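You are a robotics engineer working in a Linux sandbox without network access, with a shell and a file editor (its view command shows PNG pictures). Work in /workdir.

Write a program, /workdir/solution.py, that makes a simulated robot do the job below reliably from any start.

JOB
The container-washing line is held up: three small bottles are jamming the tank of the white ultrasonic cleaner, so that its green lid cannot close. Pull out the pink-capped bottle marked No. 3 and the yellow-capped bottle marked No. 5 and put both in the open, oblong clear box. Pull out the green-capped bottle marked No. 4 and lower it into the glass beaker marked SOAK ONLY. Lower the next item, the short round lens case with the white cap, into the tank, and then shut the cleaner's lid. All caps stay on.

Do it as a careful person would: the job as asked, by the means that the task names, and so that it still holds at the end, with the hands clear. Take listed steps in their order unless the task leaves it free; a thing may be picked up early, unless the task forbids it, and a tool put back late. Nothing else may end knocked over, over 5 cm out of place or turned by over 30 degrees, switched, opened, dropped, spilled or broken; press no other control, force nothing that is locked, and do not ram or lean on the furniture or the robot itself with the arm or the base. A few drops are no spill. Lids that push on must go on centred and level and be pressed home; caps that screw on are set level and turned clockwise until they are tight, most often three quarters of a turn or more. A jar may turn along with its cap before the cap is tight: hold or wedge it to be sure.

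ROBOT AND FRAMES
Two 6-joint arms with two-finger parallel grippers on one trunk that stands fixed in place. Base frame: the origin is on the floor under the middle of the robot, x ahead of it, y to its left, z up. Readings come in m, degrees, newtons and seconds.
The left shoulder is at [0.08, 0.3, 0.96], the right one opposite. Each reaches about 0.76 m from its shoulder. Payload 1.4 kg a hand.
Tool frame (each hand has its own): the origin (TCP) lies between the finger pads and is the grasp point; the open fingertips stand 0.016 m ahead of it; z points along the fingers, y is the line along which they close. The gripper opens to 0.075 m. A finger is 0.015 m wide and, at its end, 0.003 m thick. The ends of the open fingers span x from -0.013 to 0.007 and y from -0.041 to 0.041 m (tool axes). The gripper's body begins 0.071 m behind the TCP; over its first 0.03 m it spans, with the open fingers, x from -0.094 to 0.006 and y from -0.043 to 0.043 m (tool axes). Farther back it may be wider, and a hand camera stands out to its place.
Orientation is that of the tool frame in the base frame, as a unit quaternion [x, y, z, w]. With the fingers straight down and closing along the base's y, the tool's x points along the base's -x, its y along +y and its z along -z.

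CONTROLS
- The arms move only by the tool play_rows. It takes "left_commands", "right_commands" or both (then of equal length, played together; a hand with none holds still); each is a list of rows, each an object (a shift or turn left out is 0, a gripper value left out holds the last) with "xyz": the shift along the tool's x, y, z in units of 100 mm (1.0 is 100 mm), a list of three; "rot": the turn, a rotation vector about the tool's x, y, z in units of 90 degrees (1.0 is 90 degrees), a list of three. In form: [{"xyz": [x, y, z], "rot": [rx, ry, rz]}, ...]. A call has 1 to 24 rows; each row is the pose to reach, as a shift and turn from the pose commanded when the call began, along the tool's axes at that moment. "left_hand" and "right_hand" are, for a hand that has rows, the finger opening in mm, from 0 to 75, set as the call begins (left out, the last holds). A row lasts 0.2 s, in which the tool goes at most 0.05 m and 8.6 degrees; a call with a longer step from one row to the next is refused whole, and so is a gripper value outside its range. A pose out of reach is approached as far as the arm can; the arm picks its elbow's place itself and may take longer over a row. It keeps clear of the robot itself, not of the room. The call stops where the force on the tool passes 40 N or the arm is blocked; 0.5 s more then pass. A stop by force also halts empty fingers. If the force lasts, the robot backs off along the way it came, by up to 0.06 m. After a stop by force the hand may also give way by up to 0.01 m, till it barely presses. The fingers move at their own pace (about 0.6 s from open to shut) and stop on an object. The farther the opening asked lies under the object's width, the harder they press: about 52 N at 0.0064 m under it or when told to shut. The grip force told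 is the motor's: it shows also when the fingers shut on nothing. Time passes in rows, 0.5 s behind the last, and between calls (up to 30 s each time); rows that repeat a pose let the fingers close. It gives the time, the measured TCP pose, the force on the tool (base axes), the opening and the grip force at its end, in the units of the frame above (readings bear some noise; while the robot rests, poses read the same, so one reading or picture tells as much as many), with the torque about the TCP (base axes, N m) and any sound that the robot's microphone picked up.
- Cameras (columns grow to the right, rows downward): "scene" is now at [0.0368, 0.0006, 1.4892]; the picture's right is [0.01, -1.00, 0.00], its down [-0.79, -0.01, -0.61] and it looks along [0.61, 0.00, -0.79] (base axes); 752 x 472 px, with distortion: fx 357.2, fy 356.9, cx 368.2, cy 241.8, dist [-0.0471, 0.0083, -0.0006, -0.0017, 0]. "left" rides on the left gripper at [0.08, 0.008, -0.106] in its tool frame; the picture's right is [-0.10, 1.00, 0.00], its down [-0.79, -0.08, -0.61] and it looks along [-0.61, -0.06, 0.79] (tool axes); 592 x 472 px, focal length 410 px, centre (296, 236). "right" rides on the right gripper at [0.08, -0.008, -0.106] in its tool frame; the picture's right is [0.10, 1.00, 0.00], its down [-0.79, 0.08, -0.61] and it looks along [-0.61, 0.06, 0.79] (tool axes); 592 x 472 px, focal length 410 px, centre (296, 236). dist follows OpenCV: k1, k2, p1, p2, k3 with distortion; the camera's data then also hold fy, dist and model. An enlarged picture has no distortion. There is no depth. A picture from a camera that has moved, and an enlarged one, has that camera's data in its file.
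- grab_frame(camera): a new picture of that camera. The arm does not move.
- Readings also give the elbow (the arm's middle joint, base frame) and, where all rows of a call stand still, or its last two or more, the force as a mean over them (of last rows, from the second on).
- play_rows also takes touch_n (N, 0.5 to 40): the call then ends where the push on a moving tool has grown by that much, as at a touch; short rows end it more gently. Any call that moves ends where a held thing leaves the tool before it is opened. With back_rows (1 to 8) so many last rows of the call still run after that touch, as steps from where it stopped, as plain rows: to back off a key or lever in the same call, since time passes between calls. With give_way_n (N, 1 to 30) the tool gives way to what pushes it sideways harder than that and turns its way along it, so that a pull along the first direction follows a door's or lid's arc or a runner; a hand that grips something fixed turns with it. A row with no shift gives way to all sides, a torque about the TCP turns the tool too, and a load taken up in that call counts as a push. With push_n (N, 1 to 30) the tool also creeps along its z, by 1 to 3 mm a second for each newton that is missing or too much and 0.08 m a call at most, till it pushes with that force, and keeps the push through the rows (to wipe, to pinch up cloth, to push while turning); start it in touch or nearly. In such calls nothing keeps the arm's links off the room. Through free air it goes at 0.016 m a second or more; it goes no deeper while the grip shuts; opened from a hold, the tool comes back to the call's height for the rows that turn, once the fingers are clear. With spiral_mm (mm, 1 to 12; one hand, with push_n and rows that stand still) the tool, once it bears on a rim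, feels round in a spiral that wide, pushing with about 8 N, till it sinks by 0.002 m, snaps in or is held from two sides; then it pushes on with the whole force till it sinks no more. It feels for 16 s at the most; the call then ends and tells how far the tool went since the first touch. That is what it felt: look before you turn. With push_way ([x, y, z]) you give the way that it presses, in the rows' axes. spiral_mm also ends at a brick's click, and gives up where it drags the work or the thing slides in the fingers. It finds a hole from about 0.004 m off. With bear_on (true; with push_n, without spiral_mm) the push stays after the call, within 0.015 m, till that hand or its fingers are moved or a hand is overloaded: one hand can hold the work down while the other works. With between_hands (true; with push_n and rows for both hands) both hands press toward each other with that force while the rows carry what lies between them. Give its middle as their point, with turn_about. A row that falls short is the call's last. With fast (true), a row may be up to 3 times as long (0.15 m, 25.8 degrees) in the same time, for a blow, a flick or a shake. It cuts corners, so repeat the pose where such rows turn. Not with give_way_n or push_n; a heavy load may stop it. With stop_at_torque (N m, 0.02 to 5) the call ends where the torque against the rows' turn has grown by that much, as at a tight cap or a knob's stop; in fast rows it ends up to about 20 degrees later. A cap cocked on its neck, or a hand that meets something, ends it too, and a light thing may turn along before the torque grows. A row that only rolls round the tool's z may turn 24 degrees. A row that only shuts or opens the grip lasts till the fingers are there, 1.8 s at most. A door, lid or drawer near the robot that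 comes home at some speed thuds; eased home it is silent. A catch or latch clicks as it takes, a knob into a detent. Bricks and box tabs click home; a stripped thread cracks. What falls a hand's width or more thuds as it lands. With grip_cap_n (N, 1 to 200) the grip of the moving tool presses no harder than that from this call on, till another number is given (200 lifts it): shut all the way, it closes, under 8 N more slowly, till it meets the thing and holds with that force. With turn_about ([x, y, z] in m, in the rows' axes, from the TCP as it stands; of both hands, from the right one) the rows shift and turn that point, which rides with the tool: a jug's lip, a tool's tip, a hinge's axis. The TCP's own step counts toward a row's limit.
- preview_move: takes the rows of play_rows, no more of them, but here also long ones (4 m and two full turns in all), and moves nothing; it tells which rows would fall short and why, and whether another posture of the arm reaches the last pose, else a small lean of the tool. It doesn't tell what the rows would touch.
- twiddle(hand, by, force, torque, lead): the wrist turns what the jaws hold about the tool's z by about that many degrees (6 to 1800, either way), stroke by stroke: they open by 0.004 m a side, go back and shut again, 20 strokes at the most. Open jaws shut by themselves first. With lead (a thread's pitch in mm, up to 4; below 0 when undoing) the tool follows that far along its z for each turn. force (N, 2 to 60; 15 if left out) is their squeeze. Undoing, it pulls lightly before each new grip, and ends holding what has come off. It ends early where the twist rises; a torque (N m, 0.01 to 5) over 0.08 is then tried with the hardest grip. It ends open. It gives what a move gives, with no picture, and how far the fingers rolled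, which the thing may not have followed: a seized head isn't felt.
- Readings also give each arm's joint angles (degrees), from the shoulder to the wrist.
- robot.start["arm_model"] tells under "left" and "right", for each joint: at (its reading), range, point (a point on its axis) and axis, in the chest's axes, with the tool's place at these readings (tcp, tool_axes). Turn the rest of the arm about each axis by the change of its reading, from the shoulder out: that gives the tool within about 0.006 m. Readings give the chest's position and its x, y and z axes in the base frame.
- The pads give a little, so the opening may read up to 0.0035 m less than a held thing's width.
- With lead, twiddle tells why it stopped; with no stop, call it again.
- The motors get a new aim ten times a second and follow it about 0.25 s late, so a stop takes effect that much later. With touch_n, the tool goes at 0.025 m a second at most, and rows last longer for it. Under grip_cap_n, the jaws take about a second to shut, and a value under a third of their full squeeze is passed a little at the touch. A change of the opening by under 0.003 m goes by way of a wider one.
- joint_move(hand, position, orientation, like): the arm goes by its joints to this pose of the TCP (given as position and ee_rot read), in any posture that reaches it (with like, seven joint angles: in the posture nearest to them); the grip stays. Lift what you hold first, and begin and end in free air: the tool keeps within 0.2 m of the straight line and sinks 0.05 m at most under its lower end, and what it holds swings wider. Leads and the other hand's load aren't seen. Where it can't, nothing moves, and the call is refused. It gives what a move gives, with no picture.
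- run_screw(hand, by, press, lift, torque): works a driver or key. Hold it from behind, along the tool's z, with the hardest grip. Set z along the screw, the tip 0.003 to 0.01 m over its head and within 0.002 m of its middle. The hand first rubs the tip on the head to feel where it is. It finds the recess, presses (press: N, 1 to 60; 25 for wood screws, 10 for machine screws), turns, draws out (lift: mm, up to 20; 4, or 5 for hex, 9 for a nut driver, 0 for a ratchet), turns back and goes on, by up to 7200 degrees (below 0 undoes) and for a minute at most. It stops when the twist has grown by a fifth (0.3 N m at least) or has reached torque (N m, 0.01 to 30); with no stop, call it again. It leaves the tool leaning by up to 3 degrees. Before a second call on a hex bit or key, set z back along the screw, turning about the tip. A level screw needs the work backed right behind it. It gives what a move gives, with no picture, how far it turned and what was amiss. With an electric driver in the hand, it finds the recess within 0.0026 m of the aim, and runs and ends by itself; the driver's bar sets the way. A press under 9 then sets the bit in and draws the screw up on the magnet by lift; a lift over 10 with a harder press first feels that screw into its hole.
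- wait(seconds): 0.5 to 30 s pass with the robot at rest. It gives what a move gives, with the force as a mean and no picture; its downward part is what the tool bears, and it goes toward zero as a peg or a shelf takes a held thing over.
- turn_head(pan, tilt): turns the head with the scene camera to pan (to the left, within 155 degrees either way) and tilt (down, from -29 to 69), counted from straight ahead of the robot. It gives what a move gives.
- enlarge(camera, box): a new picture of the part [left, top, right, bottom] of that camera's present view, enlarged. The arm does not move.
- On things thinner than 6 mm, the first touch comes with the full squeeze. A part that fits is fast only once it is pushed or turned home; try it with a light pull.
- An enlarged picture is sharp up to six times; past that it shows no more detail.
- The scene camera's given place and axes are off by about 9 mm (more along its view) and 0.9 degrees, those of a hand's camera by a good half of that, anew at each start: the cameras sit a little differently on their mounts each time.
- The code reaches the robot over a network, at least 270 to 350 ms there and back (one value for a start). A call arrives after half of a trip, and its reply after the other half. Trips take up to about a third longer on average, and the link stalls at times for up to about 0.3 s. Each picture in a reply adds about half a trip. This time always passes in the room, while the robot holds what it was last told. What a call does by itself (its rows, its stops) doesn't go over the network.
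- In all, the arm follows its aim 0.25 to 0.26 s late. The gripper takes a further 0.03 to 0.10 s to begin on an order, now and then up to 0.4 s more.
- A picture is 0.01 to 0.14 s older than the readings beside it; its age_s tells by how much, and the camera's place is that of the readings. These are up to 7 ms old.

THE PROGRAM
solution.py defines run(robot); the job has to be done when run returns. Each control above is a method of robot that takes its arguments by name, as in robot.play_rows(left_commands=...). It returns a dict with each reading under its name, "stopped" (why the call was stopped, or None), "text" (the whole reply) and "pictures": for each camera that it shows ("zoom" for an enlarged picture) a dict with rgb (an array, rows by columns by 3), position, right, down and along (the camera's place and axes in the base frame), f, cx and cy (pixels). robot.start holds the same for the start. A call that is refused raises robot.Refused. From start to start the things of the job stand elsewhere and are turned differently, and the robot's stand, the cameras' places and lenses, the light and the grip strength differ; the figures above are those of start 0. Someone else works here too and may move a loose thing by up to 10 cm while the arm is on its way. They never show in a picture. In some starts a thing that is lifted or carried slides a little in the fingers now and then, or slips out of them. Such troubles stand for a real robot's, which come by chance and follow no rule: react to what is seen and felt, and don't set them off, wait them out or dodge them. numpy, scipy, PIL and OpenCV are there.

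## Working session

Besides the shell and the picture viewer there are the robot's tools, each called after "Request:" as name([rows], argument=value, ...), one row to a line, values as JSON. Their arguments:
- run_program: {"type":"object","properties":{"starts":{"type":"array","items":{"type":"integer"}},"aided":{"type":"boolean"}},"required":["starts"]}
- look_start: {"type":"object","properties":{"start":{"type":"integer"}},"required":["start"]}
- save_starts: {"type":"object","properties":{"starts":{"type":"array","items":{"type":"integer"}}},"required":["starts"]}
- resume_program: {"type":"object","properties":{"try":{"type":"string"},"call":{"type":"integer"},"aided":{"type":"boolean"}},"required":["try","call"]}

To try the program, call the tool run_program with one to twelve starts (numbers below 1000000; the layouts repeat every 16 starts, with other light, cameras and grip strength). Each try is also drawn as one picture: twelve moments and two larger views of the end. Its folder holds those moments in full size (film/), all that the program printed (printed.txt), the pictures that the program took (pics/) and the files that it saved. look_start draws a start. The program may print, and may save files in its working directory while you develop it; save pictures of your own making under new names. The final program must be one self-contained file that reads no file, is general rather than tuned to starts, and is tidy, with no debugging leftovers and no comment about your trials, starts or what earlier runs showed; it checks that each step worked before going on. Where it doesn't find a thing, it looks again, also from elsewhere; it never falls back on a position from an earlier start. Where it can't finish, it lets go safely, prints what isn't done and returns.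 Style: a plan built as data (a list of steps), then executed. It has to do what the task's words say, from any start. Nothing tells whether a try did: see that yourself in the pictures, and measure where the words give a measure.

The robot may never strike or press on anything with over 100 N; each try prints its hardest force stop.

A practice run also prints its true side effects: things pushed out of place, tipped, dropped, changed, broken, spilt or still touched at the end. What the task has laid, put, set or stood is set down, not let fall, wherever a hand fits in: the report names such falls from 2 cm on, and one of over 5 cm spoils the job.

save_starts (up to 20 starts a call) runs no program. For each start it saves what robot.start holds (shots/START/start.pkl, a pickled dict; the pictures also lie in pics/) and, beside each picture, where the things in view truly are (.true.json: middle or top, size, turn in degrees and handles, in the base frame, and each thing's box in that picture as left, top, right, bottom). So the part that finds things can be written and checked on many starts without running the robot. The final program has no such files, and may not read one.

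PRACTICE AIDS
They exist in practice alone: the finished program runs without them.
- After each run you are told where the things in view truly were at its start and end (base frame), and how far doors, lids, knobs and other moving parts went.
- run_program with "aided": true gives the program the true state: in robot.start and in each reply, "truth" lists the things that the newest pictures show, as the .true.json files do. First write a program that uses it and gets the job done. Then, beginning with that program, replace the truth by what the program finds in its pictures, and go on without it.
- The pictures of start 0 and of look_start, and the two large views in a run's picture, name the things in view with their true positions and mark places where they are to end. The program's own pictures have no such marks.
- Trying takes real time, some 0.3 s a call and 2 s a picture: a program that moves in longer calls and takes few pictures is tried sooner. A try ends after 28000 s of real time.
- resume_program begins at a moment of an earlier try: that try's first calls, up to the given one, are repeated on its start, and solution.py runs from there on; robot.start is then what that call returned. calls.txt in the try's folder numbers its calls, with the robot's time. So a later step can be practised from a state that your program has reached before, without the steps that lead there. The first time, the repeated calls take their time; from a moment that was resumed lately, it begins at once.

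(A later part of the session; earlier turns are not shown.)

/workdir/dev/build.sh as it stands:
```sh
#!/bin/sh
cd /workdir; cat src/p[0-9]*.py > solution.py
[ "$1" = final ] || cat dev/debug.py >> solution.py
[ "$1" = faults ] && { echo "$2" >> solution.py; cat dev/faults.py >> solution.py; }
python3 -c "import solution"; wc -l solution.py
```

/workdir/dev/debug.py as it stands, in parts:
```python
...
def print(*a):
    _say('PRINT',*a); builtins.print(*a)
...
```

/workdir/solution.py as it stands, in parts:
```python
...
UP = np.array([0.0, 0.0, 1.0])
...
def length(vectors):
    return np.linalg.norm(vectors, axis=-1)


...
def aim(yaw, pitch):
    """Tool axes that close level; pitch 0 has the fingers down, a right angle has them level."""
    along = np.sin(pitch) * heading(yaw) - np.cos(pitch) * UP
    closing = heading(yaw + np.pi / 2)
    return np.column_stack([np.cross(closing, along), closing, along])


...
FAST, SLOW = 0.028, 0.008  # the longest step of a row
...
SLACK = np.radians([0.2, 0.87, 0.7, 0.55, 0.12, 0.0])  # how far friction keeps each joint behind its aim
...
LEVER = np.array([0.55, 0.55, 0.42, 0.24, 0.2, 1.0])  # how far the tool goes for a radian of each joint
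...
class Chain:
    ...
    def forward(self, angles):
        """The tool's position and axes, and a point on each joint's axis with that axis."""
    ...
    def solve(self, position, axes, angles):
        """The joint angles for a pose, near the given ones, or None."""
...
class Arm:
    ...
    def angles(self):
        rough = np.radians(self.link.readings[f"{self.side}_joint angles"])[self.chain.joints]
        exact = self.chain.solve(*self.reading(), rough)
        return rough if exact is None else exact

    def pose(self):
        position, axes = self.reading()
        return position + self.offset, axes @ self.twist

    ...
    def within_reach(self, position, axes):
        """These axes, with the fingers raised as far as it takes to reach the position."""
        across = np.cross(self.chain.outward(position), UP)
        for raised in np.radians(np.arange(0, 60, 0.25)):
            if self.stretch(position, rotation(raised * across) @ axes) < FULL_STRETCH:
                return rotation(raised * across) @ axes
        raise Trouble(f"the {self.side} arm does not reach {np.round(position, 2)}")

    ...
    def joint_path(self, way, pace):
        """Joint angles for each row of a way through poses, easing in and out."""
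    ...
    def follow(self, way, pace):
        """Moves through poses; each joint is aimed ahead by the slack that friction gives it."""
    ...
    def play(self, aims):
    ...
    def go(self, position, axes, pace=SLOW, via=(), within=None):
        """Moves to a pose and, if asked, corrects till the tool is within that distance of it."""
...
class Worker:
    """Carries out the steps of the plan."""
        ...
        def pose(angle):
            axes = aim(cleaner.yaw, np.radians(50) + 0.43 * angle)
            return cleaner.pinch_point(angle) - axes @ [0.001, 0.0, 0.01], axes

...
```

Request:
run_program(starts=[17218,99124,560008,640009,52003], aided=true)

```text
start 17218: the program ran to its end; ended at 327 s after 186 calls; force stops 0; side effects: none; picture: runs/014_start17218/film.png
truly, at the start (base frame, m): travel bottle middle [0.65, -0.012, 0.902], turned -90.0 degrees; travel box middle [0.506, 0.2, 0.83], turned -109.0 degrees; travel bottle middle [0.65, -0.06, 0.902], turned -90.0 degrees; travel bottle middle [0.65, -0.108, 0.902], turned -90.0 degrees; soaking beaker middle [0.521, -0.248, 0.847], turned 44.0 degrees; lens case middle [0.49, -0.14, 0.818], turned -90.0 degrees; ultrasonic cleaner middle [0.652, -0.06, 0.859], turned -90.0 degrees; ultrasonic cleaner lid middle [0.717, -0.06, 0.99], turned to 88.0 degrees (shut 0.0, open 105.0); dial middle [0.52, -0.43, 0.848], turned to 0.0 degrees (shut 0.0, open 355.0); lens case cap middle [0.49, -0.14, 0.833], turned -90.0 degrees; kitchen timer middle [0.52, -0.43, 0.817], turned -90.0 degrees; sponge middle [0.52, 0.44, 0.816]; ultrasonic cleaner start key middle [0.582, -0.104, 0.853], slid to -0.0 (shut 0.0, open 0.002); travel bottle cap middle [0.65, -0.108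, 0.935], turned -90.0 degrees; ultrasonic cleaner time key middle [0.582, -0.016, 0.853], slid to -0.0 (shut 0.0, open 0.002); spray bottle trigger middle [0.713, 0.32, 1.025], turned to -0.0 degrees (shut 0.0, open 20.0)
truly, at the end (base frame, m): travel bottle middle [0.514, 0.233, 0.844], turned -36.0 degrees; travel box middle [0.506, 0.2, 0.83], turned -109.0 degrees; travel bottle middle [0.494, 0.173, 0.844], turned -42.0 degrees; travel bottle middle [0.521, -0.248, 0.844], turned -98.0 degrees; soaking beaker middle [0.521, -0.249, 0.847], turned 44.0 degrees; ultrasonic cleaner middle [0.652, -0.06, 0.859], turned -90.0 degrees; ultrasonic cleaner lid middle [0.65, -0.06, 0.924], turned to -0.0 degrees (shut 0.0, open 105.0); dial middle [0.52, -0.43, 0.848], turned to 0.0 degrees (shut 0.0, open 355.0); kitchen timer middle [0.52, -0.43, 0.817], turned -90.0 degrees; sponge middle [0.52, 0.44, 0.816]; travel bottle cap middle [0.521, -0.248, 0.877], turned -98.0 degrees; travel bottle cap middle [0.514, 0.233, 0.877], turned -36.0 degrees; travel bottle cap middle [0.494, 0.173, 0.877], turned -42.0 degrees; kitchen scale tare button middle [0.379, 0.69, 0.769], slid to -0.0 (shut 0.0, open 0.002); spray bottle trigger middle [0.713, 0.32, 1.025], turned to -0.0 degrees (shut 0.0, open 20.0); kitchen scale middle [0.465, 0.745, 0.759], turned -90.0 degrees
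truly, parts that move: ultrasonic cleaner lid turns from 0 (shut) to 105 (open) degrees: 88 at the start, -0 to 88 on the way, -0 at the end; dial turns from 0 (shut) to 355 (open) degrees: 0 at the start, 0 to 0 on the way, 0 at the end; ultrasonic cleaner start key slides from 0 (shut) to 2 (open) mm: -0 at the start, -0 to -0 on the way, -0 at the end; ultrasonic cleaner time key slides from 0 (shut) to 2 (open) mm: -0 at the start, -0 to -0 on the way, -0 at the end; spray bottle trigger turns from 0 (shut) to 20 (open) degrees: -0 at the start, -0 to -0 on the way, -0 at the end; kitchen scale tare button slides from 0 (shut) to 2 (open) mm: -0 at the start, -0 to -0 on the way, -0 at the end; top sideboard drawer slides from 0 (shut) to 308 (open) mm: 0 at the start, 0 to 0 on the way, 0 at the end
The job is done.

start 99124: the program ran to its end; ended at 345 s after 188 calls; force stops 0; side effects: none; picture: runs/014_start99124/film.png
truly, at the start (base frame, m): travel bottle middle [0.6, 0.038, 0.902], turned -90.0 degrees; travel box middle [0.502, 0.19, 0.83], turned 160.0 degrees; travel bottle middle [0.6, -0.01, 0.902], turned -90.0 degrees; travel bottle middle [0.6, -0.058, 0.902], turned -90.0 degrees; soaking beaker middle [0.539, -0.266, 0.847], turned -150.0 degrees; ultrasonic cleaner middle [0.602, -0.01, 0.859], turned -90.0 degrees; ultrasonic cleaner lid middle [0.667, -0.01, 0.99], turned to 88.0 degrees (shut 0.0, open 105.0); dial middle [0.47, -0.38, 0.848], turned to 0.0 degrees (shut 0.0, open 355.0); kitchen timer middle [0.47, -0.38, 0.817], turned -90.0 degrees; sponge middle [0.47, 0.49, 0.816]; lens case cap middle [0.44, -0.09, 0.833], turned -90.0 degrees; ultrasonic cleaner start key middle [0.532, -0.054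, 0.853], slid to -0.0 (shut 0.0, open 0.002); ultrasonic cleaner time key middle [0.532, 0.034, 0.853], slid to -0.0 (shut 0.0, open 0.002); spray bottle trigger middle [0.663, 0.37, 1.025], turned to -0.0 degrees (shut 0.0, open 20.0); kitchen roll middle [0.7, -0.38, 0.915], turned -90.0 degrees; spray bottle middle [0.7, 0.37, 0.935], turned 0.0 degrees
truly, at the end (base frame, m): travel bottle middle [0.521, 0.178, 0.844], turned -26.0 degrees; travel box middle [0.502, 0.19, 0.83], turned 160.0 degrees; travel bottle middle [0.474, 0.197, 0.844], turned -41.0 degrees; soaking beaker middle [0.539, -0.266, 0.847], turned -150.0 degrees; ultrasonic cleaner middle [0.601, -0.01, 0.859], turned -90.0 degrees; ultrasonic cleaner lid middle [0.599, -0.01, 0.924], turned to -0.0 degrees (shut 0.0, open 105.0); dial middle [0.47, -0.38, 0.848], turned to 0.0 degrees (shut 0.0, open 355.0); sponge middle [0.47, 0.49, 0.816]; kitchen timer middle [0.47, -0.38, 0.817], turned -90.0 degrees; travel bottle cap middle [0.474, 0.197, 0.877], turned -41.0 degrees; travel bottle cap middle [0.536, -0.267, 0.877], turned -99.0 degrees; travel bottle cap middle [0.521, 0.178, 0.877], turned -26.0 degrees; spray bottle trigger middle [0.663, 0.37, 1.025], turned to -0.0 degrees (shut 0.0, open 20.0); large water bottle middle [0.7, 0.5, 0.956], turned -90.0 degrees; spray bottle middle [0.7, 0.37, 0.935], turned 0.0 degrees; kitchen roll middle [0.7, -0.38, 0.915], turned -90.0 degrees
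truly, parts that move: ultrasonic cleaner lid turns from 0 (shut) to 105 (open) degrees: 88 at the start, -0 to 88 on the way, -0 at the end; dial turns from 0 (shut) to 355 (open) degrees: 0 at the start, 0 to 0 on the way, 0 at the end; ultrasonic cleaner start key slides from 0 (shut) to 2 (open) mm: -0 at the start, -0 to -0 on the way, -0 at the end; ultrasonic cleaner time key slides from 0 (shut) to 2 (open) mm: -0 at the start, -0 to -0 on the way, -0 at the end; spray bottle trigger turns from 0 (shut) to 20 (open) degrees: -0 at the start, -0 to -0 on the way, -0 at the end; top sideboard drawer slides from 0 (shut) to 308 (open) mm: 0 at the start, 0 to 0 on the way, 0 at the end
The job is done.

start 560008: the program ran to its end; ended at 347 s after 192 calls; force stops 0; side effects: none; picture: runs/014_start560008/film.png
truly, at the start (base frame, m): travel bottle middle [0.65, -0.012, 0.902], turned -90.0 degrees; travel box middle [0.548, 0.231, 0.83], turned -94.0 degrees; travel bottle middle [0.65, -0.06, 0.902], turned -90.0 degrees; travel bottle middle [0.65, -0.108, 0.902], turned -90.0 degrees; soaking beaker middle [0.629, -0.258, 0.847], turned 101.0 degrees; lens case middle [0.49, -0.14, 0.818], turned -90.0 degrees; ultrasonic cleaner middle [0.652, -0.06, 0.859], turned -90.0 degrees; ultrasonic cleaner lid middle [0.717, -0.06, 0.99], turned to 88.0 degrees (shut 0.0, open 105.0); dial middle [0.52, -0.43, 0.848], turned to 0.0 degrees (shut 0.0, open 355.0); kitchen timer middle [0.52, -0.43, 0.817], turned -90.0 degrees; lens case cap middle [0.49, -0.14, 0.833], turned -90.0 degrees; sponge middle [0.52, 0.44, 0.816]; ultrasonic cleaner start key middle [0.582, -0.104, 0.853], slid to -0.0 (shut 0.0, open 0.002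); travel bottle cap middle [0.65, -0.108, 0.935], turned -90.0 degrees; ultrasonic cleaner time key middle [0.582, -0.016, 0.853], slid to -0.0 (shut 0.0, open 0.002); spray bottle trigger middle [0.713, 0.32, 1.025], turned to -0.0 degrees (shut 0.0, open 20.0)
truly, at the end (base frame, m): travel bottle middle [0.537, 0.186, 0.844], turned -37.0 degrees; travel box middle [0.548, 0.231, 0.83], turned -94.0 degrees; travel bottle middle [0.537, 0.256, 0.844], turned -33.0 degrees; soaking beaker middle [0.629, -0.258, 0.847], turned 101.0 degrees; ultrasonic cleaner middle [0.651, -0.059, 0.859], turned -89.0 degrees; ultrasonic cleaner lid middle [0.649, -0.059, 0.924], turned to -0.0 degrees (shut 0.0, open 105.0); dial middle [0.52, -0.43, 0.848], turned to 0.0 degrees (shut 0.0, open 355.0); sponge middle [0.52, 0.44, 0.816]; kitchen timer middle [0.52, -0.43, 0.817], turned -90.0 degrees; travel bottle cap middle [0.537, 0.256, 0.877], turned -33.0 degrees; travel bottle cap middle [0.537, 0.186, 0.877], turned -37.0 degrees; travel bottle cap middle [0.626, -0.256, 0.877], turned -100.0 degrees; spray bottle trigger middle [0.713, 0.32, 1.025], turned to -0.0 degrees (shut 0.0, open 20.0); kitchen scale middle [0.465, 0.745, 0.759], turned -90.0 degrees
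truly, parts that move: ultrasonic cleaner lid turns from 0 (shut) to 105 (open) degrees: 88 at the start, -0 to 88 on the way, -0 at the end; dial turns from 0 (shut) to 355 (open) degrees: 0 at the start, 0 to 0 on the way, 0 at the end; ultrasonic cleaner start key slides from 0 (shut) to 2 (open) mm: -0 at the start, -0 to -0 on the way, -0 at the end; ultrasonic cleaner time key slides from 0 (shut) to 2 (open) mm: -0 at the start, -0 to -0 on the way, -0 at the end; spray bottle trigger turns from 0 (shut) to 20 (open) degrees: -0 at the start, -0 to -0 on the way, -0 at the end; top sideboard drawer slides from 0 (shut) to 308 (open) mm: 0 at the start, 0 to 0 on the way, 0 at the end
The job is done.

start 640009: the program ran to its end; ended at 341 s after 189 calls; force stops 0; side effects: none; picture: runs/014_start640009/film.png
truly, at the start (base frame, m): travel bottle middle [0.65, 0.038, 0.902], turned -90.0 degrees; travel box middle [0.573, 0.221, 0.83], turned 134.0 degrees; travel bottle middle [0.65, -0.01, 0.902], turned -90.0 degrees; travel bottle middle [0.65, -0.058, 0.902], turned -90.0 degrees; soaking beaker middle [0.597, -0.255, 0.847], turned -172.0 degrees; lens case middle [0.49, -0.09, 0.818], turned -90.0 degrees; ultrasonic cleaner middle [0.652, -0.01, 0.859], turned -90.0 degrees; ultrasonic cleaner lid middle [0.717, -0.01, 0.99], turned to 88.0 degrees (shut 0.0, open 105.0); dial middle [0.52, -0.38, 0.848], turned to 0.0 degrees (shut 0.0, open 355.0); kitchen timer middle [0.52, -0.38, 0.817], turned -90.0 degrees; lens case cap middle [0.49, -0.09, 0.833], turned -90.0 degrees; sponge middle [0.52, 0.49, 0.816]; ultrasonic cleaner start key middle [0.582, -0.054, 0.853], slid to -0.0 (shut 0.0, open 0.002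); ultrasonic cleaner time key middle [0.582, 0.034, 0.853], slid to -0.0 (shut 0.0, open 0.002); travel bottle cap middle [0.65, -0.058, 0.935], turned -90.0 degrees; spray bottle trigger middle [0.713, 0.37, 1.025], turned to -0.0 degrees (shut 0.0, open 20.0)
truly, at the end (base frame, m): travel bottle middle [0.595, 0.191, 0.844], turned -37.0 degrees; travel box middle [0.573, 0.221, 0.83], turned 134.0 degrees; travel bottle middle [0.562, 0.223, 0.844], turned -34.0 degrees; soaking beaker middle [0.597, -0.255, 0.847], turned -172.0 degrees; ultrasonic cleaner middle [0.652, -0.01, 0.859], turned -90.0 degrees; ultrasonic cleaner lid middle [0.65, -0.01, 0.924], turned to -0.0 degrees (shut 0.0, open 105.0); dial middle [0.52, -0.38, 0.848], turned to 0.0 degrees (shut 0.0, open 355.0); sponge middle [0.52, 0.49, 0.816]; kitchen timer middle [0.52, -0.38, 0.817], turned -90.0 degrees; travel bottle cap middle [0.562, 0.223, 0.877], turned -34.0 degrees; travel bottle cap middle [0.588, -0.258, 0.877], turned -121.0 degrees; travel bottle cap middle [0.595, 0.191, 0.877], turned -37.0 degrees; spray bottle trigger middle [0.713, 0.37, 1.025], turned to -0.0 degrees (shut 0.0, open 20.0)
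truly, parts that move: ultrasonic cleaner lid turns from 0 (shut) to 105 (open) degrees: 88 at the start, -0 to 88 on the way, -0 at the end; dial turns from 0 (shut) to 355 (open) degrees: 0 at the start, 0 to 0 on the way, 0 at the end; ultrasonic cleaner start key slides from 0 (shut) to 2 (open) mm: -0 at the start, -0 to -0 on the way, -0 at the end; ultrasonic cleaner time key slides from 0 (shut) to 2 (open) mm: -0 at the start, -0 to -0 on the way, -0 at the end; spray bottle trigger turns from 0 (shut) to 20 (open) degrees: -0 at the start, -0 to -0 on the way, -0 at the end; top sideboard drawer slides from 0 (shut) to 308 (open) mm: 0 at the start, 0 to 0 on the way, 0 at the end
The job is done.

start 52003: the program ran to its end; ended at 347 s after 192 calls; force stops 0; side effects: none; picture: runs/014_start52003/film.png
truly, at the start (base frame, m): travel bottle middle [0.65, 0.088, 0.902], turned -90.0 degrees; travel box middle [0.556, 0.274, 0.83], turned 14.0 degrees; travel bottle middle [0.65, 0.04, 0.902], turned -90.0 degrees; travel bottle middle [0.65, -0.008, 0.902], turned -90.0 degrees; soaking beaker middle [0.495, -0.147, 0.847], turned 76.0 degrees; ultrasonic cleaner middle [0.652, 0.04, 0.859], turned -90.0 degrees; ultrasonic cleaner lid middle [0.717, 0.04, 0.99], turned to 88.0 degrees (shut 0.0, open 105.0); dial middle [0.52, -0.33, 0.848], turned to 0.0 degrees (shut 0.0, open 355.0); kitchen timer middle [0.52, -0.33, 0.817], turned -90.0 degrees; sponge middle [0.52, 0.54, 0.816]; lens case cap middle [0.49, -0.04, 0.833], turned -90.0 degrees; ultrasonic cleaner time key middle [0.582, 0.084, 0.853], slid to -0.0 (shut 0.0, open 0.002); travel bottle cap middle [0.65, 0.088, 0.935], turned -90.0 degrees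; ultrasonic cleaner start key middle [0.582, -0.004, 0.853], slid to -0.0 (shut 0.0, open 0.002); kitchen roll middle [0.75, -0.33, 0.915], turned -90.0 degrees; top sideboard drawer middle [0.561, 0.11, 0.631], slid to 0.0 (shut 0.0, open 0.308)
truly, at the end (base frame, m): travel bottle middle [0.587, 0.28, 0.844], turned -29.0 degrees; travel box middle [0.556, 0.274, 0.83], turned 14.0 degrees; travel bottle middle [0.542, 0.266, 0.844], turned -34.0 degrees; travel bottle middle [0.491, -0.145, 0.844], turned -115.0 degrees; soaking beaker middle [0.495, -0.147, 0.847], turned 76.0 degrees; ultrasonic cleaner middle [0.651, 0.04, 0.859], turned -91.0 degrees; ultrasonic cleaner lid middle [0.649, 0.04, 0.924], turned to -0.0 degrees (shut 0.0, open 105.0); dial middle [0.52, -0.33, 0.848], turned to 0.0 degrees (shut 0.0, open 355.0); kitchen timer middle [0.52, -0.33, 0.817], turned -90.0 degrees; travel bottle cap middle [0.542, 0.266, 0.877], turned -34.0 degrees; sponge middle [0.52, 0.54, 0.816]; travel bottle cap middle [0.587, 0.28, 0.877], turned -29.0 degrees; travel bottle cap middle [0.491, -0.145, 0.877], turned -115.0 degrees; spray bottle trigger middle [0.713, 0.42, 1.025], turned to -0.0 degrees (shut 0.0, open 20.0)
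truly, parts that move: ultrasonic cleaner lid turns from 0 (shut) to 105 (open) degrees: 88 at the start, -0 to 88 on the way, -0 at the end; dial turns from 0 (shut) to 355 (open) degrees: 0 at the start, 0 to 0 on the way, 0 at the end; ultrasonic cleaner time key slides from 0 (shut) to 2 (open) mm: -0 at the start, -0 to -0 on the way, -0 at the end; ultrasonic cleaner start key slides from 0 (shut) to 2 (open) mm: -0 at the start, -0 to -0 on the way, -0 at the end; top sideboard drawer slides from 0 (shut) to 308 (open) mm: 0 at the start, 0 to 0 on the way, 0 at the end; spray bottle trigger turns from 0 (shut) to 20 (open) degrees: -0 at the start, -0 to -0 on the way, -0 at the end
The job is done.
```

```bash
cd /workdir; python3 dev/summ.py '014*' | cut -c1-200; grep -h "release\|TRUE MOVE" runs/014*/trace.txt | cut -c1-130; cat > /tmp/mot.py <<'E'
import pickle,glob,numpy as np,sys
np.set_printoptions(suppress=True,linewidth=220,precision=2,sign='+',floatmode='fixed')
D=np.degrees
for d in sorted(glob.glob('/workdir/runs/'+sys.argv[1])):
    M=pickle.load(open(d+'/motion.pkl','rb')); n=0
    for i,m in enumerate(M):
        small=lambda m:np.linalg.norm(m['err0'])<0.012 and len(m['path'])<5
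        if i+3<len(M) and not small(m) and all(small(x) for x in M[i+1:i+4]) and n<3:
            n+=1; print(d[-12:],m['side'],m['call'],'q',np.round(D(m['end'])))
            for x in M[i:i+4]:
                g=x['path'][-1]
                print('  need',D(g-x['path'][0])[:5],'daim',D(x['aim1']-x['aim0'])[:5],'aim-end',D(x['aim1']-x['end'])[:5],'res',D(x['end']-g)[:5],np.round(x['err']*1000).astype(int),'%.1fs'%x['dt'])
E
python3 /tmp/mot.py '014*'
```

```text
014_start17218 313.1 PRINT lid before release [-0.0] v 94 force [-1.2, 1.9, 5.3]
014_start52003 332.7 thud; 332.7 PRINT lid before release [-0.0] v 94 force [0.3, -0.4, 4.3]
014_start560008 332.2 PRINT lid before release [0.5] v 94 force [-5.6, -2.7, 2.5]
014_start640009 325.9 PRINT lid before release [-0.0] v 96 force [-2.0, -0.2, 3.5]
014_start99124 330.5 PRINT lid before release [0.5] v 95 force [1.3, 0.5, 2.1]
find clear box 65 med 0.84 [(0.67, '218', '40'), (0.7, '009', '42'), (0.73, '008', '40'), (0.74, '009', '25')]
find beaker 45 med 0.70 [(0.59, '008', '57'), (0.59, '218', '57'), (0.6, '124', '58'), (0.62, '003', '57')]
find capped bottle 120 med 0.91 [(0.76, '009', '72'), (0.76, '009', '88'), (0.79, '218', '70'), (0.79, '218', '86')]
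find lens case 40 med 0.72 [(0.68, '009', '34'), (0.68, '009', '51'), (0.68, '009', '74'), (0.69, '009', '69')]
find cleaner 50 med 0.84 [(0.68, '124', '96'), (0.75, '009', '97'), (0.76, '008', '95'), (0.77, '003', '95')]
correct 65 med 0.77 [(0.42, '008', '59'), (0.48, '003', '59'), (0.53, '009', '40'), (0.54, '218', '59')]
  73.1   release err [-18.0, -1.0, -3.0] tilt 2/0 [('travel bottle', [0.804, 0.885])]
 137.1   release err [-21.0, -1.0, -8.0] tilt 2/0 [('travel bottle', [0.81, 0.891])]
 194.1   release err [-19.0, 1.0, -0.0] tilt 3/4 [('travel bottle', [0.804, 0.886])]
 252.1   release err [-18.0, -0.0, -0.0] tilt 0/0 [('lens case', [0.862, 0.898])]
 313.1 PRINT lid before release [-0.0] v 94 force [-1.2, 1.9, 5.3]
  83.7   release err [-13.0, 2.0, 3.0] tilt 2/1 [('travel bottle', [0.804, 0.884])]
 144.4   release err [-14.0, 6.0, 2.0] tilt 2/1 [('travel bottle', [0.804, 0.884])]
 209.0   release err [-16.0, -2.0, 1.0] tilt 8/8 [('travel bottle', [0.803, 0.888])]
 269.7   release err [-16.0, -3.0, 0.0] tilt 2/4 [('lens case', [0.862, 0.899])]
 332.7 PRINT lid before release [-0.0] v 94 force [0.3, -0.4, 4.3]
  83.9   release err [-9.0, 9.0, -10.0] tilt 2/0 [('travel bottle', [0.811, 0.892])]
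 150.8   release err [-7.0, 11.0, -7.0] tilt 3/1 [('travel bottle', [0.806, 0.887])]
 207.6   release err [-8.0, 7.0, -1.0] tilt 4/4 [('travel bottle', [0.804, 0.886])]
 268.9   release err [-11.0, 5.0, 0.0] tilt 0/0 [('lens case', [0.862, 0.898])]
 332.2 PRINT lid before release [0.5] v 94 force [-5.6, -2.7, 2.5]
  73.6   release err [3.0, 4.0, -5.0] tilt 1/0 [('travel bottle', [0.806, 0.887])]
 137.3   release err [3.0, 6.0, -8.0] tilt 1/0 [('travel bottle', [0.808, 0.889])]
 200.8   release err [5.0, 1.0, -0.0] tilt 8/8 [('travel bottle', [0.802, 0.888])]
 262.7   release err [7.0, -5.0, -1.0] tilt 5/4 [('lens case', [0.861, 0.901])]
 325.9 PRINT lid before release [-0.0] v 96 force [-2.0, -0.2, 3.5]
  77.0   release err [-4.0, 18.0, -5.0] tilt 2/0 [('travel bottle', [0.805, 0.886])]
 143.4   release err [-3.0, 14.0, -3.0] tilt 1/0 [('travel bottle', [0.804, 0.884])]
 205.9   release err [-5.0, 13.0, 1.0] tilt 4/3 [('travel bottle', [0.803, 0.885])]
 266.3   release err [-8.0, 14.0, -0.0] tilt 5/4 [('lens case', [0.861, 0.901])]
 330.5 PRINT lid before release [0.5] v 95 force [1.3, 0.5, 2.1]
_start560008 left 40 q [ +10.00  +11.00 +121.00  -17.00  +85.00   -1.00]
  need [ -8.22 -45.94 +83.79 -39.24 +37.83] daim [ -8.32 -44.60 +84.68 -39.71 +38.22] aim-end [-0.09 +0.56 +0.33 -0.62 +0.43] res [-0.07 +0.16 +0.16 +0.24 -0.33] [-1 +0 -3] 7.8s
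  need [+0.02 +0.41 +0.83 -1.83 +1.03] daim [+0.00 +0.53 +0.95 -1.65 +0.71] aim-end [-0.11 +0.45 +0.27 -0.46 +0.16] res [-0.00 +0.23 +0.18 +0.02 -0.05] [-1 +0 -3] 2.9s
  need [+0.00 -0.23 -0.18 -0.02 +0.05] daim [+0.00 -1.74 -1.44 +0.00 +0.00] aim-end [-0.13 -0.86 -0.45 -0.52 +0.00] res [+0.02 -0.20 -0.55 +0.07 +0.10] [+2 +0 +5] 1.2s
  need [-0.02 +0.21 +0.55 -0.07 -0.10] daim [+0.00 +1.74 +1.40 +0.00 +0.00] aim-end [-0.16 +0.51 +0.11 -0.11 -0.06] res [+0.06 +0.17 +0.29 -0.33 +0.16] [-1 +0 -2] 1.5s
_start560008 left 76 q [  +5.00  +10.00 +126.00  -23.00  +90.00   +5.00]
  need [-19.30 -49.08 +87.32 -35.08 +33.68] daim [-19.40 -47.75 +88.77 -35.87 +34.14] aim-end [-0.29 +0.60 +0.02 -0.26 +0.27] res [+0.13 +0.04 +1.17 -0.38 -0.02] [-5 -1 -7] 8.5s
  need [+0.07 +0.95 -0.18 -1.63 +0.74] daim [+0.60 +0.98 -0.65 -1.92 +0.72] aim-end [+0.15 +0.44 -0.41 -1.09 +0.35] res [+0.10 +0.19 -0.04 +0.55 -0.10] [-1 -1 -3] 2.9s
  need [-0.10 -0.19 +0.04 -0.55 +0.10] daim [-0.40 -1.79 +0.00 -0.14 +0.00] aim-end [+0.04 -0.73 -0.38 -0.38 +0.49] res [-0.20 -0.43 -0.06 -0.30 -0.24] [+1 +1 +5] 1.4s
  need [+0.20 +0.43 +0.06 +0.30 +0.24] daim [+0.40 +1.74 +0.00 +1.18 +0.03] aim-end [+0.18 +0.42 -0.33 +0.25 +0.38] res [+0.06 +0.15 -0.11 +0.24 -0.10] [+0 -1 -1] 1.4s
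_start640009 right 139 q [ +28.00  +26.00 +125.00  -28.00  +94.00   +1.00]
  need [-0.32 +9.20 -6.59 -2.25 -0.01] daim [-0.71 +9.42 -6.92 -2.38 +0.00] aim-end [-0.07 +0.59 -0.58 -0.13 +0.35] res [-0.11 +0.13 -0.20 -0.40 +0.09] [+2 +0 +1] 3.5s
  need [+0.11 -0.13 +0.20 +0.40 -0.09] daim [+0.39 -1.77 +1.45 +1.16 +0.00] aim-end [+0.12 -0.93 +0.31 +0.26 +0.40] res [+0.09 -0.13 +0.36 +0.37 +0.04] [-3 -1 -2] 1.3s
  need [-0.09 +0.13 -0.35 -0.37 -0.04] daim [-0.40 +1.74 -1.40 -1.10 +0.00] aim-end [-0.14 +0.58 -0.54 -0.17 +0.20] res [-0.05 +0.10 -0.19 -0.30 +0.24] [+2 +0 +1] 1.2s
  need [+0.05 -0.10 +0.19 +0.30 -0.24] daim [+0.00 -1.74 +1.40 +1.10 -0.51] aim-end [-0.10 -0.84 +0.12 +0.38 -0.01] res [-0.09 -0.22 +0.54 +0.25 -0.05] [-3 -2 -2] 1.3s
4_start99124 left 66 q [+23.00 +54.00 +46.00 +34.00 +56.00 -28.00]
  need [+2.37 +7.05 -7.15 -0.65 +2.06] daim [+2.34 +7.44 -7.91 -0.63 +1.77] aim-end [+0.07 +0.50 +0.12 -0.51 +0.12] res [+0.12 +0.30 -0.81 +0.01 -0.09] [+2 -2 +2] 3.1s
  need [-0.12 -0.30 +0.81 -0.01 +0.09] daim [-0.43 -1.81 +1.60 +0.00 +0.00] aim-end [-0.20 -1.12 +0.36 -0.23 -0.09] res [-0.03 +0.11 +0.56 -0.28 +0.12] [+0 +1 -4] 1.5s
  need [+0.03 -0.12 -0.54 +0.27 -0.12] daim [+0.00 -0.01 -1.52 +1.07 +0.00] aim-end [-0.16 -1.19 +0.79 -0.67 -0.04] res [-0.07 +0.18 -1.41 +1.24 +0.07] [+1 +1 +5] 1.2s
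  need [+0.07 -0.19 +1.43 -1.25 -0.07] daim [+0.40 -0.01 +1.78 -1.11 +0.00] aim-end [+0.06 -0.63 -0.16 +0.04 -0.01] res [+0.11 -0.38 +1.29 -0.57 +0.04] [-2 +0 -3] 1.3s
```

```bash
cd /workdir; cat > /tmp/mot2.py <<'E'
import pickle,glob,numpy as np,sys
np.set_printoptions(suppress=True,linewidth=220,precision=2,floatmode='fixed')
D=np.degrees
for d in sorted(glob.glob('/workdir/runs/'+sys.argv[1])):
    M=pickle.load(open(d+'/motion.pkl','rb'))
    for side in ('left','right'):
        out=[]
        for cls in ('corr','slow','fast'):
            row=[]
            for j in range(5):
                A=[];b=[]
                for m in M:
                    if m['side']!=side or m['path'][-1][0]==0: continue
                    c='corr' if len(m['path'])<5 and np.linalg.norm(m['err0'])<0.012 else 'fast' if m['pace']>0.02 else 'slow'
                    if c!=cls: continue
                    mv=m['path'][-1][j]-m['path'][max(0,len(m['path'])-5)][j]
                    if abs(D(mv))<0.15: continue
                    A.append([np.sign(mv),1]); b.append(D(m['aim1'][j]-m['end'][j]))
                A=np.array(A)
                if len(A)<4 or abs(A[:,0].sum())>len(A)-2: row.append('    -    '); continue
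                x=np.linalg.lstsq(A,b,rcond=None)[0]; row.append('%.2f~%.2f'%(x[0],np.std(A@x-b)))
            out.append(cls+' '+' '.join(row))
        print(d[-6:],side[0],' | '.join(out))
E
python3 /tmp/mot2.py '014*'
```

```text
t17218 l corr     -         -     0.49~0.22 0.60~0.22 0.22~0.12 | slow     -     0.62~0.53 0.32~0.54 0.46~0.43 0.30~0.17 | fast 0.09~0.16 0.13~0.48 0.38~0.36 0.51~0.20     -    
t17218 r corr     -         -         -         -         -     | slow 0.21~0.04 0.84~0.32 0.64~0.30 0.40~0.34 0.28~0.11 | fast 0.21~0.07 0.48~0.40 0.42~0.24 0.28~0.23 0.35~0.12
t52003 l corr     -     0.78~0.29 0.44~0.54 0.38~0.32     -     | slow 0.19~0.06 0.62~0.46 0.31~0.53 0.33~0.58 0.28~0.13 | fast 0.18~0.06 0.28~0.29 0.30~0.30 0.43~0.26 0.15~0.14
t52003 r corr     -         -         -         -         -     | slow     -     0.72~0.66 0.59~0.75 0.56~0.65     -     | fast 0.16~0.04 0.36~0.53 0.58~0.18 0.47~0.13 0.25~0.05
560008 l corr     -     0.34~0.46 0.29~0.13 0.35~0.27     -     | slow     -     0.61~0.25 0.25~0.85 0.34~0.74 0.31~0.14 | fast     -     0.31~0.34 0.49~0.21 0.48~0.24     -    
560008 r corr     -         -     1.35~0.34     -         -     | slow 0.19~0.06 0.86~0.24 0.44~0.45 0.49~0.62 0.20~0.22 | fast 0.17~0.12 0.14~0.62 0.43~0.28 0.43~0.37 0.39~0.19
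640009 l corr     -     0.81~0.07     -         -         -     | slow     -     0.41~0.66 0.73~0.40 0.51~0.66 0.28~0.07 | fast     -     0.36~0.33 0.46~0.11 0.46~0.16     -    
640009 r corr     -     0.72~0.07 0.53~0.21 0.27~0.14     -     | slow 0.17~0.08 0.86~0.24 0.54~0.48 0.50~0.60 0.25~0.18 | fast 0.17~0.06 0.53~0.54 0.54~0.28 0.41~0.23 0.35~0.15
t99124 l corr     -     0.72~0.21 -0.34~0.18 -0.19~0.26     -     | slow     -     0.51~0.43 0.50~0.52 0.55~0.48 0.33~0.13 | fast 0.18~0.12 0.04~0.62 0.27~0.39 0.29~0.31     -    
t99124 r corr     -     0.68~0.11 0.24~0.35 0.08~0.48     -     | slow 0.24~0.09 0.83~0.31 0.58~0.57 0.42~0.87 0.25~0.31 | fast 0.33~0.07 0.23~0.44 0.37~0.39 0.35~0.30 0.37~0.12
```

```bash
cd /workdir; cat > dev/e6.py <<'E'

def _trim(self,position,axes,share,rows,gain,dead):
    now=self.angles(); need=self.joint_path([(position,axes)],SLOW)[-1]-now
    sense=np.sign(need)*(np.abs(need)*LEVER>dead)
    lead=sense*(self.aimed+self.sag-now)
    step=sense*(gain*np.abs(need)+np.maximum(share*SLACK-lead,0))
    self.play([*np.linspace(self.aimed,self.aimed+step,rows+1)[1:],self.aimed+step])
def _cart(self,position,axes,gain,rows):
    p,R=self.chain.forward(self.aimed)[:2]; err=position-self.pose()[0]
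    q=self.chain.solve(p+gain*err,R,self.aimed)
    if q is None: return
    self.play([*np.linspace(self.aimed,q,rows+1)[1:],q])
def _wrist(self,position,axes,share,rows,gain):
    now=self.angles(); p,_,pts,ax=self.chain.forward(now); J=np.cross(ax,p-pts).T[:,:5]; W=np.array([1,0.25,0.35,1,1.0])
    A=J*W; need=np.append(W*(A.T@np.linalg.solve(A@A.T+1e-3*np.eye(3),position-self.pose()[0])),0)
    sense=np.sign(need)*(np.abs(need)*LEVER>0.0005)
    lead=sense*(self.aimed+self.sag-now)
    step=sense*(gain*np.abs(need)+np.maximum(share*SLACK-lead,0))
    self.play([*np.linspace(self.aimed,self.aimed+step,rows+1)[1:],self.aimed+step])
VAR={'old':lambda a,p,R:a.follow([(p,R)],SLOW),
 't.5':lambda a,p,R:_trim(a,p,R,0.5,3,1.0,0.0006),
 't.75':lambda a,p,R:_trim(a,p,R,0.75,4,0.8,0.0008),
 'cart':lambda a,p,R:_cart(a,p,R,1.0,2),
 'wrist':lambda a,p,R:_wrist(a,p,R,0.6,3,1.0)}
def run(robot):
    w=Worker(robot); L,Rr=w.arms; rng=np.random.default_rng(1); res={k:[] for k in VAR}; r=np.radians
    for a in w.arms: a.go(a.pose()[0]+0.14*UP,a.pose()[1],FAST)
    for arm,p,y,pt in [(L,[0.61,-0.04,1.01],-64,72),(L,[0.56,0.08,1.02],-72,62),(Rr,[0.6,-0.1,1.02],40,54),(Rr,[0.46,-0.14,0.98],24,42)]:
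        R=aim(r(y),r(pt))
        if arm is Rr: L.go(np.array([0.3,0.4,1.05]),aim(0.3,0.4),FAST)
        for k in range(6):
            for name,f in VAR.items():
                g=np.array(p)+rng.normal(0,0.004,3); Rg=arm.within_reach(g,R)
                arm.go(g-0.1*R[:,2],Rg,FAST); arm.go(g-0.04*R[:,2]+rng.normal(0,0.003,3),Rg,2*SLOW); arm.go(g,Rg)
                e=[length(arm.pose()[0]-g)]
                while len(e)<5:
                    if e[-1]>0.002: f(arm,g,Rg)
                    e.append(length(arm.pose()[0]-g))
                res[name].append(e)
        arm.go(g-0.1*R[:,2]+0.03*UP,Rg,FAST)
    pickle.dump(res,open('res.pkl','wb'))
    for k,v in res.items():
        v=np.array(v)*1000; v=v[v[:,0]>2]; builtins.print(k,len(v),'mean',np.round(v.mean(0),1),'max',np.round(v.max(0),1),'done',np.round((v<=2).mean(0),2))
E
dev/build.sh; cat dev/e6.py >> solution.py
```

```text
1570 solution.py
```

Request:
run_program(starts=[99124,17218])

```text
start 99124: the program crashed; ended at 0 s after 0 calls; force stops 0; side effects: none; picture: runs/015_start99124/film.png
truly, at the start (base frame, m): travel bottle middle [0.6, 0.038, 0.902], turned -90.0 degrees; travel box middle [0.502, 0.19, 0.83], turned 160.0 degrees; travel bottle middle [0.6, -0.01, 0.902], turned -90.0 degrees; travel bottle middle [0.6, -0.058, 0.902], turned -90.0 degrees; soaking beaker middle [0.539, -0.266, 0.847], turned -150.0 degrees; ultrasonic cleaner middle [0.602, -0.01, 0.859], turned -90.0 degrees; ultrasonic cleaner lid middle [0.667, -0.01, 0.99], turned to 88.0 degrees (shut 0.0, open 105.0); dial middle [0.47, -0.38, 0.848], turned to 0.0 degrees (shut 0.0, open 355.0); kitchen timer middle [0.47, -0.38, 0.817], turned -90.0 degrees; sponge middle [0.47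, 0.49, 0.816]; lens case cap middle [0.44, -0.09, 0.833], turned -90.0 degrees; ultrasonic cleaner start key middle [0.532, -0.054, 0.853], slid to -0.0 (shut 0.0, open 0.002); ultrasonic cleaner time key middle [0.532, 0.034, 0.853], slid to -0.0 (shut 0.0, open 0.002); spray bottle trigger middle [0.663, 0.37, 1.025], turned to -0.0 degrees (shut 0.0, open 20.0); kitchen roll middle [0.7, -0.38, 0.915], turned -90.0 degrees; spray bottle middle [0.7, 0.37, 0.935], turned 0.0 degrees
truly, at the end (base frame, m): travel bottle middle [0.6, 0.038, 0.902], turned -90.0 degrees; travel box middle [0.502, 0.19, 0.83], turned 160.0 degrees; travel bottle middle [0.6, -0.01, 0.902], turned -90.0 degrees; travel bottle middle [0.6, -0.058, 0.902], turned -90.0 degrees; soaking beaker middle [0.539, -0.266, 0.847], turned -150.0 degrees; ultrasonic cleaner middle [0.602, -0.01, 0.859], turned -90.0 degrees; ultrasonic cleaner lid middle [0.667, -0.01, 0.99], turned to 88.0 degrees (shut 0.0, open 105.0); dial middle [0.47, -0.38, 0.848], turned to 0.0 degrees (shut 0.0, open 355.0); kitchen timer middle [0.47, -0.38, 0.817], turned -90.0 degrees; sponge middle [0.47, 0.49, 0.816]; lens case cap middle [0.44, -0.09, 0.833], turned -90.0 degrees; ultrasonic cleaner start key middle [0.532, -0.054, 0.853], slid to -0.0 (shut 0.0, open 0.002); ultrasonic cleaner time key middle [0.532, 0.034, 0.853], slid to -0.0 (shut 0.0, open 0.002); spray bottle trigger middle [0.663, 0.37, 1.025], turned to -0.0 degrees (shut 0.0, open 20.0); kitchen roll middle [0.7, -0.38, 0.915], turned -90.0 degrees; spray bottle middle [0.7, 0.37, 0.935], turned 0.0 degrees
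truly, parts that move: ultrasonic cleaner lid turns from 0 (shut) to 105 (open) degrees: 88 at the start, 88 to 88 on the way, 88 at the end; dial turns from 0 (shut) to 355 (open) degrees: 0 at the start, 0 to 0 on the way, 0 at the end; ultrasonic cleaner start key slides from 0 (shut) to 2 (open) mm: -0 at the start, -0 to -0 on the way, -0 at the end; ultrasonic cleaner time key slides from 0 (shut) to 2 (open) mm: -0 at the start, -0 to -0 on the way, -0 at the end; spray bottle trigger turns from 0 (shut) to 20 (open) degrees: -0 at the start, -0 to -0 on the way, -0 at the end
Traceback (most recent call last):
  File "solution.py", line 1597, in run
    for a in w.arms: a.go(a.pose()[0]+0.14*UP,a.pose()[1],FAST)
                     ~~~~^^^^^^^^^^^^^^^^^^^^^^^^^^^^^^^^^^^^^^
  File "solution.py", line 1521, in g
    t=time.process_time(); r=f(self,*a,**k); after(self,r,time.process_time()-t,*a,**k); return r
                             ~^^^^^^^^^^^^^
  File "solution.py", line 699, in go
    self.follow([*via, (position, axes)], pace)
    ~~~~~~~~~~~^^^^^^^^^^^^^^^^^^^^^^^^^^^^^^^^
  File "solution.py", line 1543, in _fol2
    path=self.joint_path(way,pace); a0,sag=self.aimed,self.sag.copy(); p0=self.pose()[0]; t=_ST['t']
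  File "solution.py", line 665, in joint_path
    raise Trouble(f"the {self.side} arm cannot take the pose at {np.round(position, 2)}")
<run_path>.Trouble: the left arm cannot take the pose at [0.4  0.3  1.02]

start 17218: the program crashed; ended at 0 s after 0 calls; force stops 0; side effects: none; picture: runs/015_start17218/film.png
truly, at the start (base frame, m): travel bottle middle [0.65, -0.012, 0.902], turned -90.0 degrees; travel box middle [0.506, 0.2, 0.83], turned -109.0 degrees; travel bottle middle [0.65, -0.06, 0.902], turned -90.0 degrees; travel bottle middle [0.65, -0.108, 0.902], turned -90.0 degrees; soaking beaker middle [0.521, -0.248, 0.847], turned 44.0 degrees; lens case middle [0.49, -0.14, 0.818], turned -90.0 degrees; ultrasonic cleaner middle [0.652, -0.06, 0.859], turned -90.0 degrees; ultrasonic cleaner lid middle [0.717, -0.06, 0.99], turned to 88.0 degrees (shut 0.0, open 105.0); dial middle [0.52, -0.43, 0.848], turned to 0.0 degrees (shut 0.0, open 355.0); lens case cap middle [0.49, -0.14, 0.833], turned -90.0 degrees; kitchen timer middle [0.52, -0.43, 0.817], turned -90.0 degrees; sponge middle [0.52, 0.44, 0.816]; ultrasonic cleaner start key middle [0.582, -0.104, 0.853], slid to -0.0 (shut 0.0, open 0.002); travel bottle cap middle [0.65, -0.108, 0.935], turned -90.0 degrees; ultrasonic cleaner time key middle [0.582, -0.016, 0.853], slid to -0.0 (shut 0.0, open 0.002); spray bottle trigger middle [0.713, 0.32, 1.025], turned to -0.0 degrees (shut 0.0, open 20.0)
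truly, at the end (base frame, m): travel bottle middle [0.65, -0.012, 0.902], turned -90.0 degrees; travel box middle [0.506, 0.2, 0.83], turned -109.0 degrees; travel bottle middle [0.65, -0.06, 0.902], turned -90.0 degrees; travel bottle middle [0.65, -0.108, 0.902], turned -90.0 degrees; soaking beaker middle [0.521, -0.248, 0.847], turned 44.0 degrees; lens case middle [0.49, -0.14, 0.818], turned -90.0 degrees; ultrasonic cleaner middle [0.652, -0.06, 0.859], turned -90.0 degrees; ultrasonic cleaner lid middle [0.717, -0.06, 0.99], turned to 88.0 degrees (shut 0.0, open 105.0); dial middle [0.52, -0.43, 0.848], turned to 0.0 degrees (shut 0.0, open 355.0); lens case cap middle [0.49, -0.14, 0.833], turned -90.0 degrees; kitchen timer middle [0.52, -0.43, 0.817], turned -90.0 degrees; sponge middle [0.52, 0.44, 0.816]; ultrasonic cleaner start key middle [0.582, -0.104, 0.853], slid to -0.0 (shut 0.0, open 0.002); travel bottle cap middle [0.65, -0.108, 0.935], turned -90.0 degrees; ultrasonic cleaner time key middle [0.582, -0.016, 0.853], slid to -0.0 (shut 0.0, open 0.002); spray bottle trigger middle [0.713, 0.32, 1.025], turned to -0.0 degrees (shut 0.0, open 20.0)
truly, parts that move: ultrasonic cleaner lid turns from 0 (shut) to 105 (open) degrees: 88 at the start, 88 to 88 on the way, 88 at the end; dial turns from 0 (shut) to 355 (open) degrees: 0 at the start, 0 to 0 on the way, 0 at the end; ultrasonic cleaner start key slides from 0 (shut) to 2 (open) mm: -0 at the start, -0 to -0 on the way, -0 at the end; ultrasonic cleaner time key slides from 0 (shut) to 2 (open) mm: -0 at the start, -0 to -0 on the way, -0 at the end; spray bottle trigger turns from 0 (shut) to 20 (open) degrees: -0 at the start, -0 to -0 on the way, -0 at the end
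Traceback (most recent call last):
  File "solution.py", line 1597, in run
    for a in w.arms: a.go(a.pose()[0]+0.14*UP,a.pose()[1],FAST)
                     ~~~~^^^^^^^^^^^^^^^^^^^^^^^^^^^^^^^^^^^^^^
  File "solution.py", line 1521, in g
    t=time.process_time(); r=f(self,*a,**k); after(self,r,time.process_time()-t,*a,**k); return r
                             ~^^^^^^^^^^^^^
  File "solution.py", line 699, in go
    self.follow([*via, (position, axes)], pace)
    ~~~~~~~~~~~^^^^^^^^^^^^^^^^^^^^^^^^^^^^^^^^
  File "solution.py", line 1543, in _fol2
    path=self.joint_path(way,pace); a0,sag=self.aimed,self.sag.copy(); p0=self.pose()[0]; t=_ST['t']
  File "solution.py", line 665, in joint_path
    raise Trouble(f"the {self.side} arm cannot take the pose at {np.round(position, 2)}")
<run_path>.Trouble: the left arm cannot take the pose at [0.4  0.3  1.02]
```

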